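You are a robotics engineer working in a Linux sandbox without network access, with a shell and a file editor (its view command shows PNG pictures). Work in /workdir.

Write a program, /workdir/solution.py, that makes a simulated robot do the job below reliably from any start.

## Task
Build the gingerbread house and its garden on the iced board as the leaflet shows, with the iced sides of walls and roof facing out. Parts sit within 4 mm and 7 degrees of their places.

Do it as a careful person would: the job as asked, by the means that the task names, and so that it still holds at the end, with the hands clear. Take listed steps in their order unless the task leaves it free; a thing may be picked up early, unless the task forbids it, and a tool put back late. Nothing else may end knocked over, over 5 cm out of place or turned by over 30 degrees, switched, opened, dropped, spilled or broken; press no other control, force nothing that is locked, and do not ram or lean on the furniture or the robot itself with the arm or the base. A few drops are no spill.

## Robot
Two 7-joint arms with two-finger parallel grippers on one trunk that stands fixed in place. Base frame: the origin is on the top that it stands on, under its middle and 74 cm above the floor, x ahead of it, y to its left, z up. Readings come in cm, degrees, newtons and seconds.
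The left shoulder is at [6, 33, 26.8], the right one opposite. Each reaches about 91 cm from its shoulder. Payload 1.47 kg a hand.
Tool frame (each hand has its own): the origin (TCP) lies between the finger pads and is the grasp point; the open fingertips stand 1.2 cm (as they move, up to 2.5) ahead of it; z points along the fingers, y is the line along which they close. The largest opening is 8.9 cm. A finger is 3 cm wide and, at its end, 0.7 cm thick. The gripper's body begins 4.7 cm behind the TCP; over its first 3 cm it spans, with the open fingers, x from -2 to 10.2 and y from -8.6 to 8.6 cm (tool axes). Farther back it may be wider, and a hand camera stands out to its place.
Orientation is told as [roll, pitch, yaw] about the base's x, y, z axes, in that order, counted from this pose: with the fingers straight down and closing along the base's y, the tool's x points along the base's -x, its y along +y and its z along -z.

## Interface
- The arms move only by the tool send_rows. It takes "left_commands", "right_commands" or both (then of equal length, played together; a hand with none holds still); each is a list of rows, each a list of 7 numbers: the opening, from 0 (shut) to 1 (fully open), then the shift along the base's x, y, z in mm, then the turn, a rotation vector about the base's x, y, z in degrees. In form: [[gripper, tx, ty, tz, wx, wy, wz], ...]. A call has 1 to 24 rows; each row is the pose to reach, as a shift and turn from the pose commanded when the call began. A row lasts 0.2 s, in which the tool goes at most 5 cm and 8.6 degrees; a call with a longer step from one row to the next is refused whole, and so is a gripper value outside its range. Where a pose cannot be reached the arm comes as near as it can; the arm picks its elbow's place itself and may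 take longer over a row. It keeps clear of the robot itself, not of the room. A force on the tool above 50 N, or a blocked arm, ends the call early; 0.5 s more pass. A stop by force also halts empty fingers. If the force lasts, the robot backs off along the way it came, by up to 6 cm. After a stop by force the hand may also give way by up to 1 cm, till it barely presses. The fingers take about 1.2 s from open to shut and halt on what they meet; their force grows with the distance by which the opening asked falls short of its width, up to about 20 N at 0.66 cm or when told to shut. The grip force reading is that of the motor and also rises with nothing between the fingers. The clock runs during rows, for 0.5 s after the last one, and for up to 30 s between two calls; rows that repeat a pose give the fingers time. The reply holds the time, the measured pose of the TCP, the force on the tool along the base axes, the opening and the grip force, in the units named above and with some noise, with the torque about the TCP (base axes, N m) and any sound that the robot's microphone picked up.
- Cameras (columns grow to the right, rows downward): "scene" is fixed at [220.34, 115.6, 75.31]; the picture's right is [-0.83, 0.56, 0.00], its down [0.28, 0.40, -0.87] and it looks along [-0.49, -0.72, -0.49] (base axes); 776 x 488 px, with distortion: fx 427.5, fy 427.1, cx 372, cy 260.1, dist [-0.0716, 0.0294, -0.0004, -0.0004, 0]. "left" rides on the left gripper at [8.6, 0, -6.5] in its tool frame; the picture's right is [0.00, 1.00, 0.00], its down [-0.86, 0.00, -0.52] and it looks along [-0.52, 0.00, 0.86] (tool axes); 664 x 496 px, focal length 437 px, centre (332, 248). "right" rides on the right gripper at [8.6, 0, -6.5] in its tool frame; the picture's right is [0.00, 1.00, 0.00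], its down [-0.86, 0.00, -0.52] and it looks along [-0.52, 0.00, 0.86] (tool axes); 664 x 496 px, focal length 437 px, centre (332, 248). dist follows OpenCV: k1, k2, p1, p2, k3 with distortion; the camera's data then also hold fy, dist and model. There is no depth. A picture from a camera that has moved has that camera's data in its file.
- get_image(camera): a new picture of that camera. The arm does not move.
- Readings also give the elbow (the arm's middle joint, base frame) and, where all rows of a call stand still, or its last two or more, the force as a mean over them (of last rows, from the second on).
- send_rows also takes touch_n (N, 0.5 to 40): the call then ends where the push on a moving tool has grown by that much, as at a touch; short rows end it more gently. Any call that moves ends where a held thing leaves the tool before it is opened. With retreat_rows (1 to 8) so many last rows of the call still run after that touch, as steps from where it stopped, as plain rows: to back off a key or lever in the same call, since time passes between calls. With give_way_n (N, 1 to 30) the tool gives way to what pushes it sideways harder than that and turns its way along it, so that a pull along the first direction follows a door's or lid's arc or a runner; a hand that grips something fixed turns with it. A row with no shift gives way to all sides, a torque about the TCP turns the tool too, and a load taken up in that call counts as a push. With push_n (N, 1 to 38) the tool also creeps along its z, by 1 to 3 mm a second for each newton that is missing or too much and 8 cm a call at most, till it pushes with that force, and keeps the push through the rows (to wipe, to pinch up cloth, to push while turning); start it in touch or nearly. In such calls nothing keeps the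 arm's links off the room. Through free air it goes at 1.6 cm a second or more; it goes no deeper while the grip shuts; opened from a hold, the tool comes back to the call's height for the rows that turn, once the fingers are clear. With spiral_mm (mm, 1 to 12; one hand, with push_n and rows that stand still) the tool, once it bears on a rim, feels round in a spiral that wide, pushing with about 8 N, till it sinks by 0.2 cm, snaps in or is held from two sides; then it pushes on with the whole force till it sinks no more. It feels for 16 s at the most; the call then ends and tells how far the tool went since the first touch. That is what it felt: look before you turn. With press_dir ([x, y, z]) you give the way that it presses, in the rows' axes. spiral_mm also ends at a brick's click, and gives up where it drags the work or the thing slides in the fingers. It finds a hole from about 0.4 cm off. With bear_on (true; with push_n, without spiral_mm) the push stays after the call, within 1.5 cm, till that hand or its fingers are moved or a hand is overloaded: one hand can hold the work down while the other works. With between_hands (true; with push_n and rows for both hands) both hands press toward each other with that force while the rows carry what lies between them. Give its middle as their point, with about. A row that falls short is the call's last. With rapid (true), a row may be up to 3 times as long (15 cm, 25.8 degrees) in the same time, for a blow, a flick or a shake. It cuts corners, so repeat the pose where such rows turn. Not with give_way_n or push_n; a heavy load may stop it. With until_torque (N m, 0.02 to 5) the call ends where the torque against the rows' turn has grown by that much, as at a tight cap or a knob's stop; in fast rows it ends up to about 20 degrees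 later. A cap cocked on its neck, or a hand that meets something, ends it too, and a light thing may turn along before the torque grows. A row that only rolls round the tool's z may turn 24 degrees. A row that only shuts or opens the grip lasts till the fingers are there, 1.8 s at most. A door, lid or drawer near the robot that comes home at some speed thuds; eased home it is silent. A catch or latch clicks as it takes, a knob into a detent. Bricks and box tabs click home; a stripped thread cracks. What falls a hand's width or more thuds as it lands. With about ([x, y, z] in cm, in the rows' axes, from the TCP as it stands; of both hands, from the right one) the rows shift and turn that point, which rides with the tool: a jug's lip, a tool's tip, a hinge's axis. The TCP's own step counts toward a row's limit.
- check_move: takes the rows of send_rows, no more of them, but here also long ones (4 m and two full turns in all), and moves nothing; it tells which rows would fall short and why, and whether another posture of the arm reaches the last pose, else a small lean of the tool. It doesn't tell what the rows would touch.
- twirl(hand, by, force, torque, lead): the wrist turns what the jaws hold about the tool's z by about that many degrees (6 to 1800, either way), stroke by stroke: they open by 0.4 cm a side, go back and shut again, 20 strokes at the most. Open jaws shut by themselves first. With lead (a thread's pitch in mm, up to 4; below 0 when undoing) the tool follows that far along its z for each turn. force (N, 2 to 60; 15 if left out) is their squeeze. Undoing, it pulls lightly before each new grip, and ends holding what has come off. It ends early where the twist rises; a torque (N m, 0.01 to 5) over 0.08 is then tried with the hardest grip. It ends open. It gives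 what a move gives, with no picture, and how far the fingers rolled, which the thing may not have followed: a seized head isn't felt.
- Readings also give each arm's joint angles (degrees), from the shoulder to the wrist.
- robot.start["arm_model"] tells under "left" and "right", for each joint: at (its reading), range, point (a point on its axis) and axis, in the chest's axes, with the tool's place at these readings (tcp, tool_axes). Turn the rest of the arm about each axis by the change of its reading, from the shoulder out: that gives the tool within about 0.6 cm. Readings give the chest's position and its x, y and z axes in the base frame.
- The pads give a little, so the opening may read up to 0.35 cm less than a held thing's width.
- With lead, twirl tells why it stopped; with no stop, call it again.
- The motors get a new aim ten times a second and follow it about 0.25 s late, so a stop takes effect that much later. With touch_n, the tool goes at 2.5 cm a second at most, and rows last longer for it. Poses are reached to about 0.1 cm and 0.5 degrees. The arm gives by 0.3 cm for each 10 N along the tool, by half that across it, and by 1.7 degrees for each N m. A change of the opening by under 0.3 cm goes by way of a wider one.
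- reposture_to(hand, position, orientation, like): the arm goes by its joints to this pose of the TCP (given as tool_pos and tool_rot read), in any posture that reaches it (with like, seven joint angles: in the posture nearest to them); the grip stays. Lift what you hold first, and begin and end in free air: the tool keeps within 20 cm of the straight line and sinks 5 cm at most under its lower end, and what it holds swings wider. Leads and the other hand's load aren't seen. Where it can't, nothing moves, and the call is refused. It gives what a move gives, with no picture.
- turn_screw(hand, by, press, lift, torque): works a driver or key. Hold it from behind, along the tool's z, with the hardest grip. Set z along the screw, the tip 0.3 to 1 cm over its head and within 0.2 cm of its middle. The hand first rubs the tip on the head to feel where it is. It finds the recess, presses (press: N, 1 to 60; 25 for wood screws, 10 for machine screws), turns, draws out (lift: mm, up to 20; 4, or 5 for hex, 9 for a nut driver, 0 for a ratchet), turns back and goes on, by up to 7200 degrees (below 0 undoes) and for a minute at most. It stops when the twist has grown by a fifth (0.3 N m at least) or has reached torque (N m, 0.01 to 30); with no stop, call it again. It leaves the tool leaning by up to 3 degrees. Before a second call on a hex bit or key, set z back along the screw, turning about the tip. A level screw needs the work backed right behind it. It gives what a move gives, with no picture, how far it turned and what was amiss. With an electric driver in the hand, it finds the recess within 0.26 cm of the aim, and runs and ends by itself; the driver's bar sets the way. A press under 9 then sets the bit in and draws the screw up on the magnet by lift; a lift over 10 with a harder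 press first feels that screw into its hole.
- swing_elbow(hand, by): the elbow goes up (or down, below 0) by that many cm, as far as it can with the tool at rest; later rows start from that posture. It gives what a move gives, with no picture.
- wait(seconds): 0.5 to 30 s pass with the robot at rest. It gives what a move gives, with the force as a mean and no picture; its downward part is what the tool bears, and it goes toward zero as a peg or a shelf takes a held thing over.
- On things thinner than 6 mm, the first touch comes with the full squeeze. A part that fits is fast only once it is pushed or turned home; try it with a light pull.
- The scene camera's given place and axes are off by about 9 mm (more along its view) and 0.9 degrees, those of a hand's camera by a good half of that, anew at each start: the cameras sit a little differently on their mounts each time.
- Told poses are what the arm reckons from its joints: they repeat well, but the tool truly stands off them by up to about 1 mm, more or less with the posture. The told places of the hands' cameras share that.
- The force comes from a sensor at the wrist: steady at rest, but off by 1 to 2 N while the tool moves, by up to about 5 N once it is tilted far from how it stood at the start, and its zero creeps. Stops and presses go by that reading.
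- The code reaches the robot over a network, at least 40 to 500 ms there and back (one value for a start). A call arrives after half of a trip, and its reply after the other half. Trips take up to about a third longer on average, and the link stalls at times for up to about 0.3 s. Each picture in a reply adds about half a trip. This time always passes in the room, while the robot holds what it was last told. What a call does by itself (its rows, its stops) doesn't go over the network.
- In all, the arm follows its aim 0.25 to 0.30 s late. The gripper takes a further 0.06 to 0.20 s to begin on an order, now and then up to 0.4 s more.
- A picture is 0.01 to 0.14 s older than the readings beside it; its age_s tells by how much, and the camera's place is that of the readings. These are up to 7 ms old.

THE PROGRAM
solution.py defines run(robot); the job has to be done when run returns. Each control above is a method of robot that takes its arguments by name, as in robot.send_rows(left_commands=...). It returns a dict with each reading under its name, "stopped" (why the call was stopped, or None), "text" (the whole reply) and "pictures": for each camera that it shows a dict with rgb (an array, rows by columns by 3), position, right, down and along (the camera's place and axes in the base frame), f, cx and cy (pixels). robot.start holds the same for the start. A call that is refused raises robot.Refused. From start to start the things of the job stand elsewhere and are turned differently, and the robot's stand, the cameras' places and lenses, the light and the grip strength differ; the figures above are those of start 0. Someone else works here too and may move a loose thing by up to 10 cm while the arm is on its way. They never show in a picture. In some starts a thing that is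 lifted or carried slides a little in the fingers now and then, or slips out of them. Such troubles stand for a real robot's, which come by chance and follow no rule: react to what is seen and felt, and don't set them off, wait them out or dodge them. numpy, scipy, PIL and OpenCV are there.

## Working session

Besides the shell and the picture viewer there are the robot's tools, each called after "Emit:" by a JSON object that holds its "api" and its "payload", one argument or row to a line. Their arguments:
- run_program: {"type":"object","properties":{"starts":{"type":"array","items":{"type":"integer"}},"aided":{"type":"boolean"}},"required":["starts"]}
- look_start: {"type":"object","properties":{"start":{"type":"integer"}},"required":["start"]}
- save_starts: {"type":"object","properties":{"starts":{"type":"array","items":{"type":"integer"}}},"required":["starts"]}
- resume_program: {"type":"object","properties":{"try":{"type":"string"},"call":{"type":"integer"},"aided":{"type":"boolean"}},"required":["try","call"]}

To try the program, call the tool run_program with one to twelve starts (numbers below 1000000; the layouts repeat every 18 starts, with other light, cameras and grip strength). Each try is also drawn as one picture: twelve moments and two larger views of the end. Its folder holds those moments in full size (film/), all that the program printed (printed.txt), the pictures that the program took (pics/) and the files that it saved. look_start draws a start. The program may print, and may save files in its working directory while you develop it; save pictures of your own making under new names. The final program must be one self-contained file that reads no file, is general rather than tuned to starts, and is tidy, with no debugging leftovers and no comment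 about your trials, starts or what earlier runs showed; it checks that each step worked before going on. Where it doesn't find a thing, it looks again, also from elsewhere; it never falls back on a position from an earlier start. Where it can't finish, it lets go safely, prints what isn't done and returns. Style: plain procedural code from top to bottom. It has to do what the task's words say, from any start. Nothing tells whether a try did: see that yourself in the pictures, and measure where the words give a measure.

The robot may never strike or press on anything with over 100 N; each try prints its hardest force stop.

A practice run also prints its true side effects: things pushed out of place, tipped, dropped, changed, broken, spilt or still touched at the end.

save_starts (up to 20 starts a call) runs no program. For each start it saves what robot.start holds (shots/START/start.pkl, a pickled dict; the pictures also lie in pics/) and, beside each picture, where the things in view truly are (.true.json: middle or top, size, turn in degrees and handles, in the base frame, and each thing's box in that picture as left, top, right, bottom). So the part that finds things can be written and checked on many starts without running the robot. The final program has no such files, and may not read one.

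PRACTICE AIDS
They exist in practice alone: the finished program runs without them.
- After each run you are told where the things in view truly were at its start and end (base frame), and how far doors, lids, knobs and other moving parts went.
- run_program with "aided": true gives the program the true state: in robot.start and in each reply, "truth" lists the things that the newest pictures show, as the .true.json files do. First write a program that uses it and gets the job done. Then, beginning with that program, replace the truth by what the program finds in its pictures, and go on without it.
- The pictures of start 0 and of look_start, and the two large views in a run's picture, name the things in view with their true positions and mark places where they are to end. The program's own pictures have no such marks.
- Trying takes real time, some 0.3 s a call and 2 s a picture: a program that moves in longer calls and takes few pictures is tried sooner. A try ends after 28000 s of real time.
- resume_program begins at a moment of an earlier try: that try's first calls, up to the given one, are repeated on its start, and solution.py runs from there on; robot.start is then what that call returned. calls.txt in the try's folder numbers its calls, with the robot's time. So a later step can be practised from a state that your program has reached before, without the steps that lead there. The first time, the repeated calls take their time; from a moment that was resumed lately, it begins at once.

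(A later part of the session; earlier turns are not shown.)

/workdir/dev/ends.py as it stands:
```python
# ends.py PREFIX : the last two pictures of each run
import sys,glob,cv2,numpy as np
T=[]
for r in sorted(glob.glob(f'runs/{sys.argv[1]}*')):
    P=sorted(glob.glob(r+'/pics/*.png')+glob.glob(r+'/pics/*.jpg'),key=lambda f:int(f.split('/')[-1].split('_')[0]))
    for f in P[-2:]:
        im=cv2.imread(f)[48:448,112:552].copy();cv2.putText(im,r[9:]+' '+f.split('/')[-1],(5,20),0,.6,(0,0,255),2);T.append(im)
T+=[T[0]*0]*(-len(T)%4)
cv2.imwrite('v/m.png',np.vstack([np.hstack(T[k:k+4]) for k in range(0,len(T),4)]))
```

View /workdir/v/m.png

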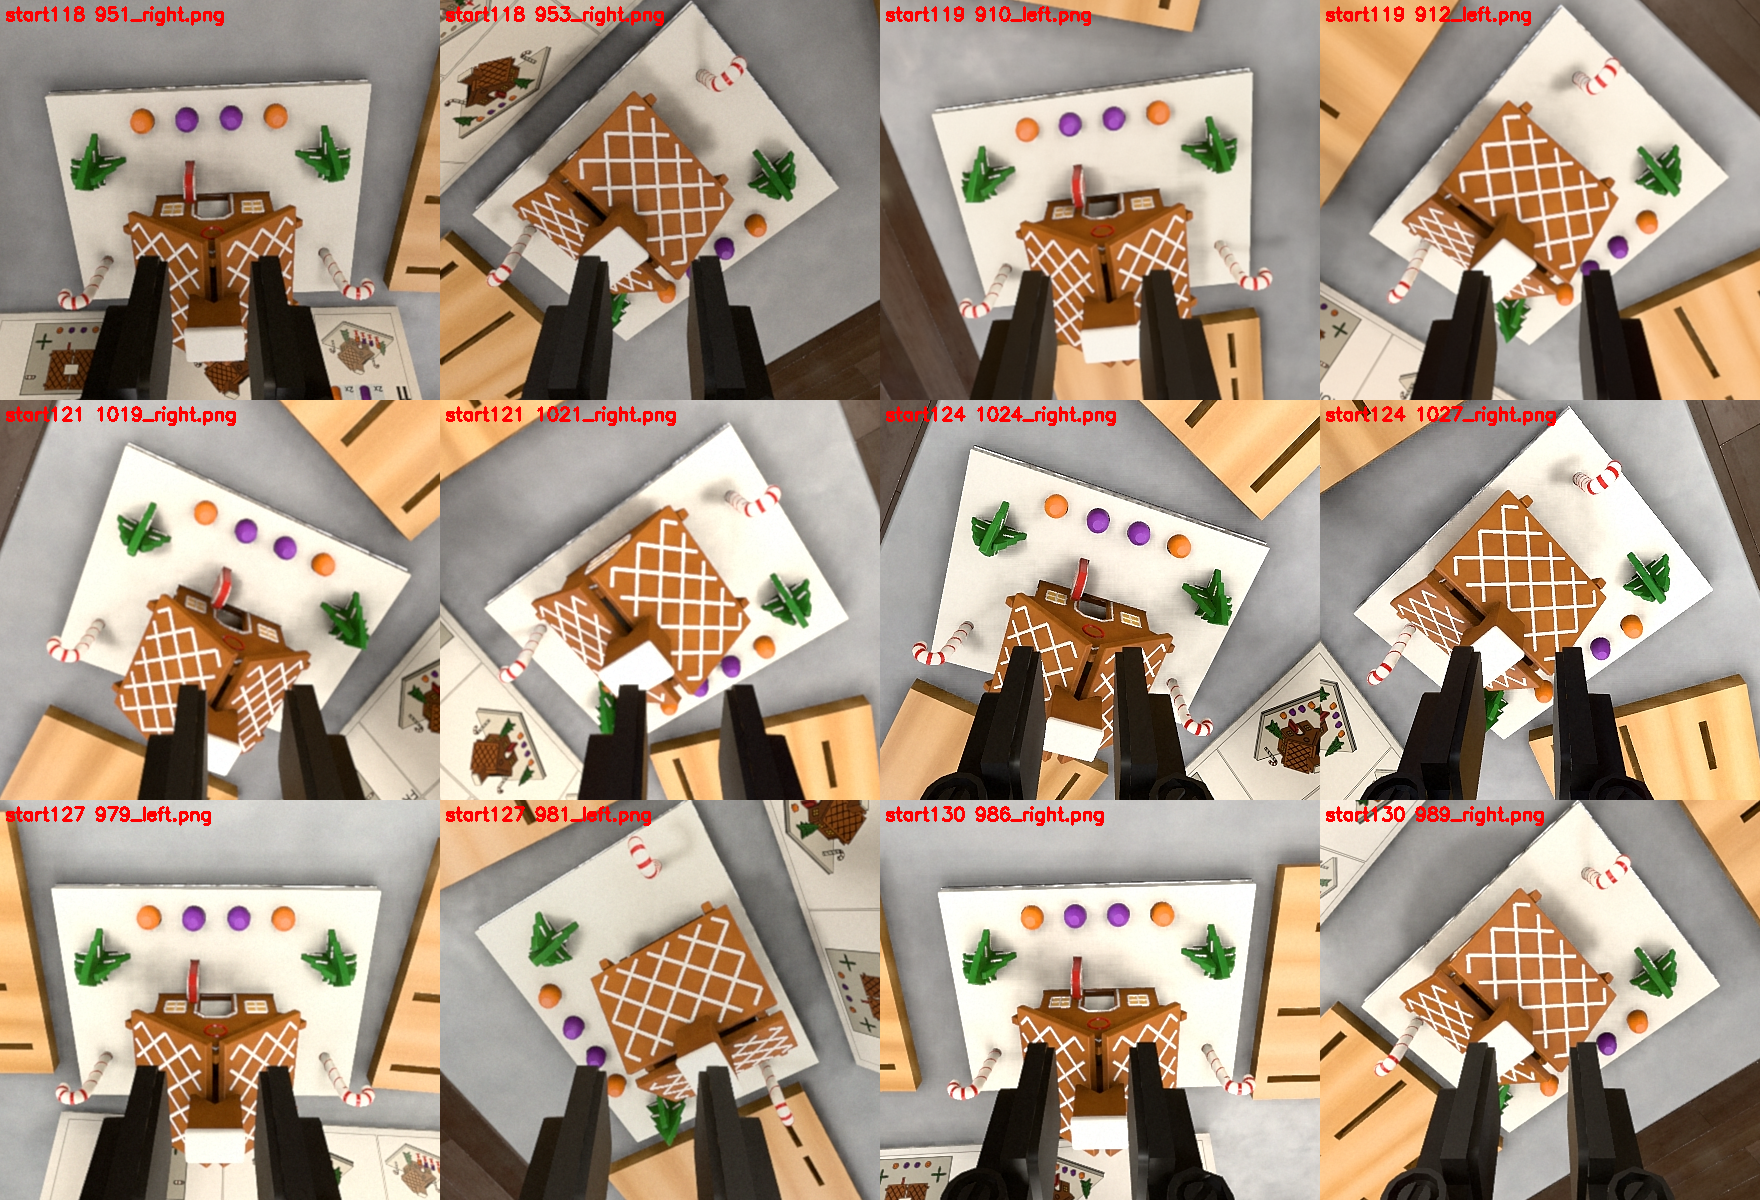

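Emit:
{"api": "run_program", "payload": {
  "starts": [128,134,126,129]
}}

```text
start 128: the program ran to its end; ended at 1968 s after 1091 calls; force stops 0; side effects: none; picture: runs/042_start128/film.png
truly, at the start (base frame, cm): iced board middle [45.0, -7.2, 0.9], turned 92.0 degrees; gable with doorway middle [42.2, -44.2, 6.2], turned 89.0 degrees; gable with window middle [34.7, -44.1, 6.2], turned 89.0 degrees; red door cookie middle [45.8, 30.2, 3.2], turned 85.0 degrees; chimney cookie middle [26.2, 36.4, 2.1], turned -10.0 degrees; side wall cookie middle [50.2, -44.4, 3.8], turned 89.0 degrees; roof cookie middle [42.6, -30.3, 4.4], turned 89.0 degrees; tree cookie with a foot middle [44.2, 17.2, 3.6], turned 85.0 degrees; tree cookie with a tip middle [38.2, 17.8, 3.8], turned 85.0 degrees; candy cane middle [58.6, 13.8, 0.5], turned 156.0 degrees; side wall cookie middle [50.6, -30.5, 3.8], turned 89.0 degrees; roof cookie middle [35.1, -30.1, 4.4], turned 89.0 degrees; tree cookie with a foot middle [44.7, 23.7, 3.6], turned 85.0 degrees; tree cookie with a tip middle [38.8, 24.3, 3.8], turned 85.0 degrees; candy cane middle [27.7, 30.9, 0.5], turned -112.0 degrees; gumdrop middle [53.7, 22.9, 3.3], turned 85.0 degrees
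truly, at the end (base frame, cm): iced board middle [45.0, -7.2, 0.9], turned 92.0 degrees; gable with doorway middle [45.5, -7.2, 6.2], turned 92.0 degrees; gable with window middle [37.4, -7.4, 6.2], turned -88.0 degrees; red door cookie middle [47.8, -5.3, 3.2], turned 1.0 degrees; chimney cookie middle [41.6, -7.3, 13.6], turned -88.0 degrees; side wall cookie middle [41.7, -12.0, 3.8], turned 2.0 degrees; roof cookie middle [41.8, -10.6, 9.5], turned 2.0 degrees; tree cookie with a foot middle [49.8, -16.5, 3.6], turned 92.0 degrees; tree cookie with a tip middle [49.8, -16.5, 5.0], turned 2.0 degrees; candy cane middle [39.2, 4.0, 4.6], turned 92.0 degrees; side wall cookie middle [41.4, -2.7, 3.8], turned -178.0 degrees; roof cookie middle [41.5, -4.0, 9.5], turned -178.0 degrees; tree cookie with a foot middle [49.3, 2.4, 3.6], turned 92.0 degrees; tree cookie with a tip middle [49.3, 2.4, 5.0], turned 2.0 degrees; candy cane middle [39.9, -18.7, 4.6], turned -88.0 degrees; gumdrop middle [53.0, -12.4, 2.1], turned 92.0 degrees
The house and its garden are built.

start 134: the program ran to its end; ended at 3131 s after 1878 calls; force stops 0; side effects: none; picture: runs/042_start134/film.png
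truly, at the start (base frame, cm): iced board middle [40.3, -5.8, 0.9], turned 135.0 degrees; gable with doorway middle [65.6, -34.5, 6.2], turned 124.0 degrees; gable with window middle [59.4, -38.7, 6.2], turned 124.0 degrees; red door cookie middle [18.0, 17.3, 3.2], turned 135.0 degrees; chimney cookie middle [4.6, 10.1, 2.1], turned -136.0 degrees; side wall cookie middle [72.2, -30.0, 3.8], turned 124.0 degrees; roof cookie middle [57.7, -22.9, 4.4], turned 124.0 degrees; tree cookie with a foot middle [26.9, 7.8, 3.6], turned 135.0 degrees; tree cookie with a tip middle [22.6, 3.5, 3.8], turned 135.0 degrees; candy cane middle [36.3, 19.6, 0.5], turned -147.0 degrees; side wall cookie middle [64.3, -18.4, 3.8], turned 124.0 degrees; roof cookie middle [51.5, -27.2, 4.4], turned 124.0 degrees; tree cookie with a foot middle [22.3, 12.4, 3.6], turned 135.0 degrees; tree cookie with a tip middle [18.0, 8.1, 3.8], turned 135.0 degrees; candy cane middle [26.7, 31.2, 0.5], turned -126.0 degrees; gumdrop middle [28.6, 18.7, 3.3], turned 135.0 degrees
truly, at the end (base frame, cm): iced board middle [40.3, -5.8, 0.9], turned 135.0 degrees; gable with doorway middle [40.7, -5.3, 6.2], turned 135.0 degrees; gable with window middle [34.8, -11.2, 6.2], turned -45.0 degrees; red door cookie middle [41.0, -2.6, 3.2], turned -135.0 degrees; chimney cookie middle [37.8, -8.3, 13.6], turned 135.0 degrees; side wall cookie middle [41.1, -11.6, 3.8], turned 45.0 degrees; roof cookie middle [40.1, -10.7, 9.5], turned 45.0 degrees; tree cookie with a foot middle [50.2, -9.3, 3.6], turned 135.0 degrees; tree cookie with a tip middle [50.2, -9.2, 5.0], turned 45.0 degrees; candy cane middle [44.5, -17.8, 4.6], turned -45.0 degrees; side wall cookie middle [34.5, -5.1, 3.8], turned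 -135.0 degrees; roof cookie middle [35.4, -5.9, 9.5], turned -135.0 degrees; tree cookie with a foot middle [36.6, 4.0, 3.6], turned 135.0 degrees; tree cookie with a tip middle [36.6, 4.0, 5.0], turned 46.0 degrees; candy cane middle [28.3, -1.7, 4.6], turned 136.0 degrees; gumdrop middle [49.6, -4.1, 2.1], turned 15.0 degrees
The house and its garden are built.

start 126: the program ran to its end; ended at 1604 s after 955 calls; force stops 0; side effects: none; picture: runs/042_start126/film.png
truly, at the start (base frame, cm): iced board middle [44.2, 5.7, 0.9], turned 102.0 degrees; gable with doorway middle [42.6, -33.4, 6.2], turned 86.0 degrees; gable with window middle [35.2, -32.8, 6.2], turned 86.0 degrees; red door cookie middle [44.2, 40.6, 3.2], turned 91.0 degrees; chimney cookie middle [47.5, 21.4, 2.7], turned 116.0 degrees; side wall cookie middle [50.6, -34.0, 3.8], turned 86.0 degrees; roof cookie middle [43.7, -19.4, 4.4], turned 86.0 degrees; tree cookie with a foot middle [43.9, 27.5, 3.6], turned 91.0 degrees; tree cookie with a tip middle [37.9, 27.4, 3.8], turned 91.0 degrees; candy cane middle [40.3, 55.3, 0.5], turned -71.0 degrees; side wall cookie middle [51.7, -20.0, 3.8], turned 86.0 degrees; roof cookie middle [36.2, -18.8, 4.4], turned 86.0 degrees; tree cookie with a foot middle [43.8, 34.0, 3.6], turned 91.0 degrees; tree cookie with a tip middle [37.8, 33.9, 3.8], turned 91.0 degrees; candy cane middle [61.3, 58.3, 0.5], turned -13.0 degrees; gumdrop middle [52.8, 34.2, 3.3], turned 91.0 degrees
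truly, at the end (base frame, cm): iced board middle [44.2, 5.7, 0.9], turned 102.0 degrees; gable with doorway middle [44.9, 5.8, 6.2], turned 102.0 degrees; gable with window middle [36.7, 4.0, 6.2], turned -78.0 degrees; red door cookie middle [46.5, 8.1, 3.2], turned 12.0 degrees; chimney cookie middle [41.0, 4.9, 13.6], turned 102.0 degrees; roof cookie middle [41.6, 1.7, 9.5], turned 12.0 degrees; tree cookie with a foot middle [50.7, -2.7, 3.6], turned 102.0 degrees; tree cookie with a tip middle [50.7, -2.7, 5.0], turned 12.0 degrees; candy cane middle [41.2, -6.5, 4.7], turned -78.0 degrees; side wall cookie middle [39.8, 9.5, 3.8], turned -168.0 degrees; roof cookie middle [40.2, 8.2, 9.5], turned -168.0 degrees; tree cookie with a foot middle [46.6, 15.9, 3.6], turned -77.0 degrees; tree cookie with a tip middle [46.7, 15.9, 5.0], turned 13.0 degrees; candy cane middle [36.4, 15.5, 4.7], turned 102.0 degrees; gumdrop middle [53.0, 2.1, 2.1], turned 102.0 degrees; gumdrop middle [51.5, 9.1, 2.1], turned 42.0 degrees
The house and its garden are built.

start 129: the program ran to its end; ended at 1834 s after 1168 calls; force stops 0; side effects: none; picture: runs/042_start129/film.png
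truly, at the start (base frame, cm): iced board middle [46.0, -2.8, 0.9], turned 91.0 degrees; gable with doorway middle [47.6, -40.3, 6.2], turned 99.0 degrees; gable with window middle [40.1, -41.5, 6.2], turned 99.0 degrees; red door cookie middle [45.6, 30.9, 3.2], turned 90.0 degrees; chimney cookie middle [44.0, 45.7, 1.3], turned -177.0 degrees; side wall cookie middle [55.4, -39.0, 3.8], turned 99.0 degrees; roof cookie middle [45.3, -26.5, 4.4], turned 99.0 degrees; tree cookie with a foot middle [45.1, 17.9, 3.6], turned 90.0 degrees; tree cookie with a tip middle [39.1, 17.8, 3.8], turned 90.0 degrees; candy cane middle [40.6, 50.7, 0.5], turned 56.0 degrees; side wall cookie middle [53.2, -25.2, 3.8], turned 99.0 degrees; roof cookie middle [37.9, -27.7, 4.4], turned 99.0 degrees; tree cookie with a foot middle [45.1, 24.4, 3.6], turned 90.0 degrees; tree cookie with a tip middle [39.1, 24.3, 3.8], turned 90.0 degrees; candy cane middle [26.9, 30.2, 0.5], turned 26.0 degrees; gumdrop middle [54.1, 24.4, 3.3], turned 90.0 degrees
truly, at the end (base frame, cm): iced board middle [46.0, -2.8, 0.9], turned 91.0 degrees; gable with doorway middle [46.7, -2.7, 6.2], turned 91.0 degrees; gable with window middle [38.4, -2.9, 6.2], turned -89.0 degrees; red door cookie middle [48.8, -0.9, 3.2], turned 1.0 degrees; chimney cookie middle [42.6, -2.8, 13.6], turned 91.0 degrees; roof cookie middle [42.8, -6.1, 9.5], turned 1.0 degrees; tree cookie with a foot middle [50.8, -12.2, 3.6], turned 91.0 degrees; tree cookie with a tip middle [50.8, -12.1, 5.0], turned 1.0 degrees; candy cane middle [40.3, 8.5, 4.6], turned 91.0 degrees; side wall cookie middle [42.4, 1.8, 3.8], turned -179.0 degrees; roof cookie middle [42.5, 0.5, 9.5], turned -179.0 degrees; tree cookie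 with a foot middle [50.3, 6.8, 3.6], turned 91.0 degrees; tree cookie with a tip middle [50.3, 6.8, 5.0], turned 1.0 degrees; candy cane middle [40.8, -14.3, 4.6], turned -89.0 degrees; gumdrop middle [53.9, -8.0, 2.1], turned 92.0 degrees; gumdrop middle [53.8, -4.5, 2.1], turned -88.0 degrees
The house and its garden are built.
```

```bash
cd /workdir; cmp solution.py keep/final_041.py && echo same; timeout 20 python3 dev/meas.py <<'E'
128: 45.0 -7.2 91.7 | F 45.5 -7.2 6.2 92,B 37.4 -7.4 6.2 -88,D 47.8 -5.3 3.2 1,C 41.6 -7.3 13.6 -88,W 41.7 -12.0 3.8 2,R 41.8 -10.6 9.5 2,f 49.8 -16.5 3.6 92,t 49.8 -16.5 5.0 2,c 39.2 4.0 4.6 92,W 41.4 -2.7 3.8 -178,R 41.5 -4.0 9.5 -178,f 49.3 2.4 3.6 92,t 49.3 2.4 5.0 2,c 39.9 -18.7 4.6 -88,g 53.0 -12.4 2.1 92
134: 40.3 -5.8 135 | F 40.7 -5.3 6.2 135,B 34.8 -11.2 6.2 -45,D 41.0 -2.6 3.2 -135,C 37.8 -8.3 13.6 135,W 41.1 -11.6 3.8 45,R 40.1 -10.7 9.5 45,f 50.2 -9.3 3.6 135,t 50.2 -9.2 5.0 45,c 44.5 -17.8 4.6 -45,W 34.5 -5.1 3.8 -135,R 35.4 -5.9 9.5 -135,f 36.6 4.0 3.6 135,t 36.6 4.0 5.0 46,c 28.3 -1.7 4.6 136,g 49.6 -4.1 2.1 15
126: 44.2 5.7 102.3 | F 44.9 5.8 6.2 102,B 36.7 4.0 6.2 -78,D 46.5 8.1 3.2 12,C 41.0 4.9 13.6 102,R 41.6 1.7 9.5 12,f 50.7 -2.7 3.6 102,t 50.7 -2.7 5.0 12,c 41.2 -6.5 4.7 -78,W 39.8 9.5 3.8 -168,R 40.2 8.2 9.5 -168,f 46.6 15.9 3.6 -77,t 46.7 15.9 5.0 13,c 36.4 15.5 4.7 102,g 53.0 2.1 2.1 102,g 51.5 9.1 2.1 42
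129: 46.0 -2.8 91.3 | F 46.7 -2.7 6.2 91,B 38.4 -2.9 6.2 -89,D 48.8 -0.9 3.2 1,C 42.6 -2.8 13.6 91,R 42.8 -6.1 9.5 1,f 50.8 -12.2 3.6 91,t 50.8 -12.1 5.0 1,c 40.3 8.5 4.6 91,W 42.4 1.8 3.8 -179,R 42.5 0.5 9.5 -179,f 50.3 6.8 3.6 91,t 50.3 6.8 5.0 1,c 40.8 -14.3 4.6 -89,g 53.9 -8.0 2.1 92,g 53.8 -4.5 2.1 -88
E
timeout 20 python3 dev/ends.py 042; cat runs/04[12]_*/calls.txt | awk '{$1="";$2="";$3="";print}' | sort | uniq -c | sort -rn | head
```

```text
same
128 15 parts; worst mm (less slot bias): [('R', (3.0), (1.5)), ('c', (2.0), (1.0)), ('c', (2.0), (1.8))] worst deg 0.6999999999999886 bias [-0.03 -0.15  0.  ]
134 15 parts; worst mm (less slot bias): [('c', (2.5), (2.4)), ('t', (2.2), (1.6)), ('c', (1.6), (1.7))] worst deg 1.0 bias [ 0.   -0.06  0.  ]
126 15 parts; worst mm (less slot bias): [('C', (3.2), (2.0)), ('t', (2.3), (1.0)), ('R', (2.2), (1.0))] worst deg 0.6999999999999886 bias [-0.02 -0.12  0.  ]
129 15 parts; worst mm (less slot bias): [('R', (3.3), (2.2)), ('c', (2.6), (2.0)), ('C', (2.2), (1.1))] worst deg 0.30000000000001137 bias [ 0.01 -0.11  0.  ]
   5728    send_rows
   2184    reposture_to
   2052    get_image
    636    wait
```

View /workdir/v/m.png

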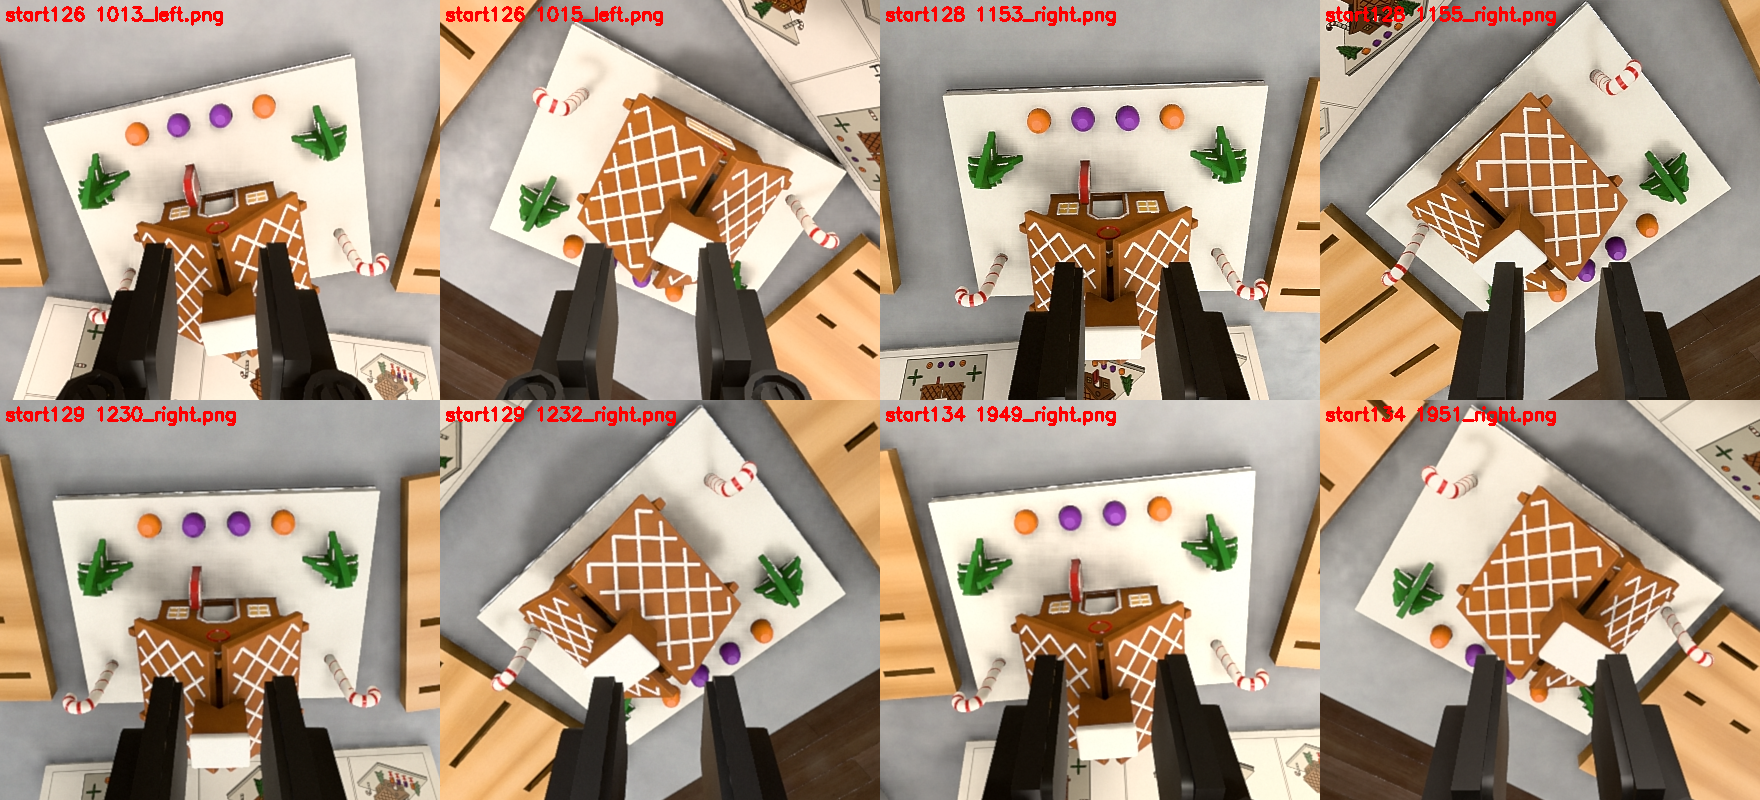

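View /workdir/runs/042_start134/film.png

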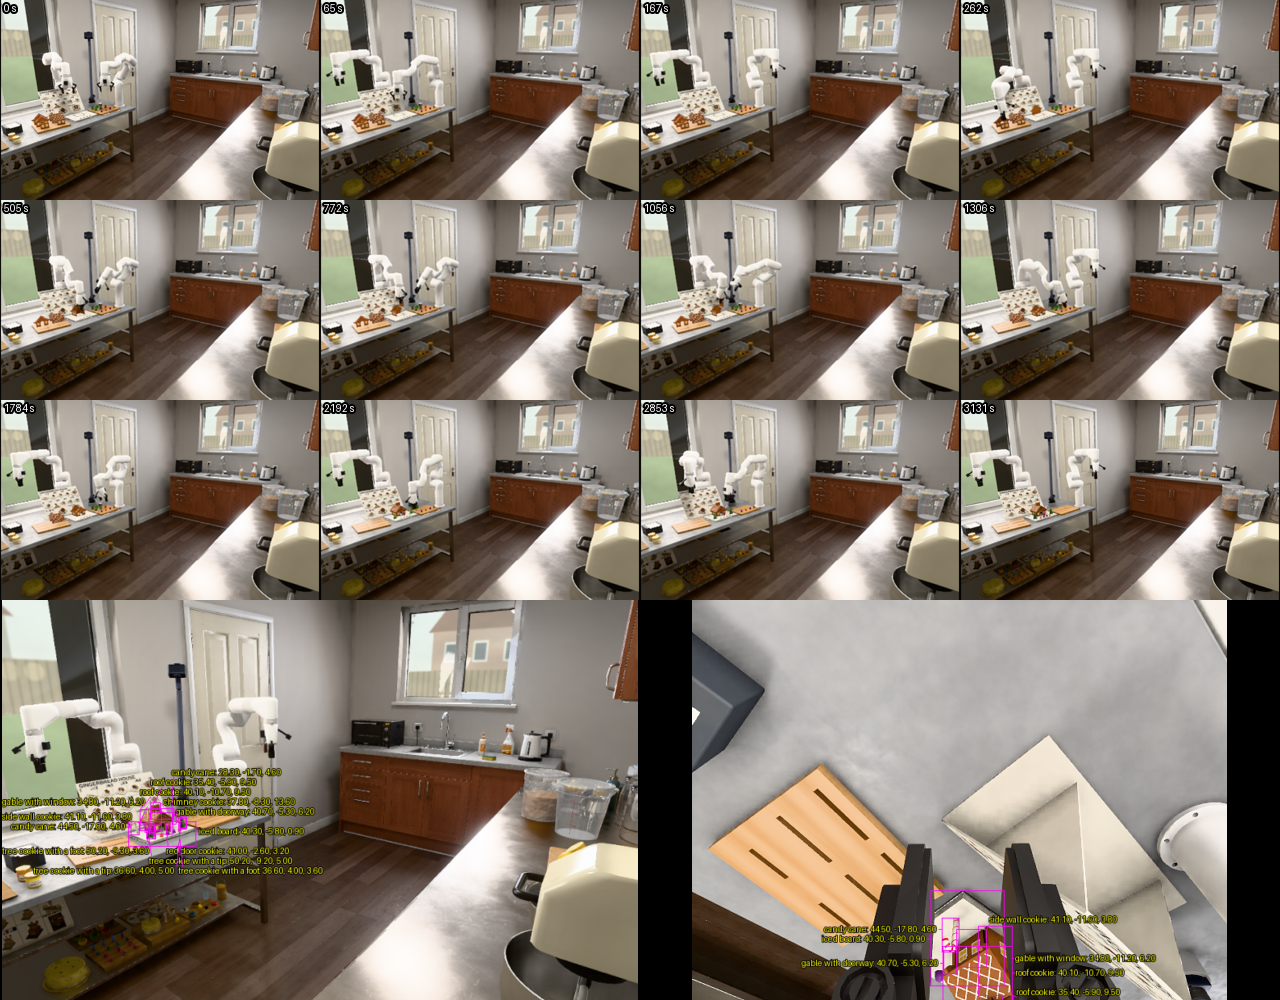

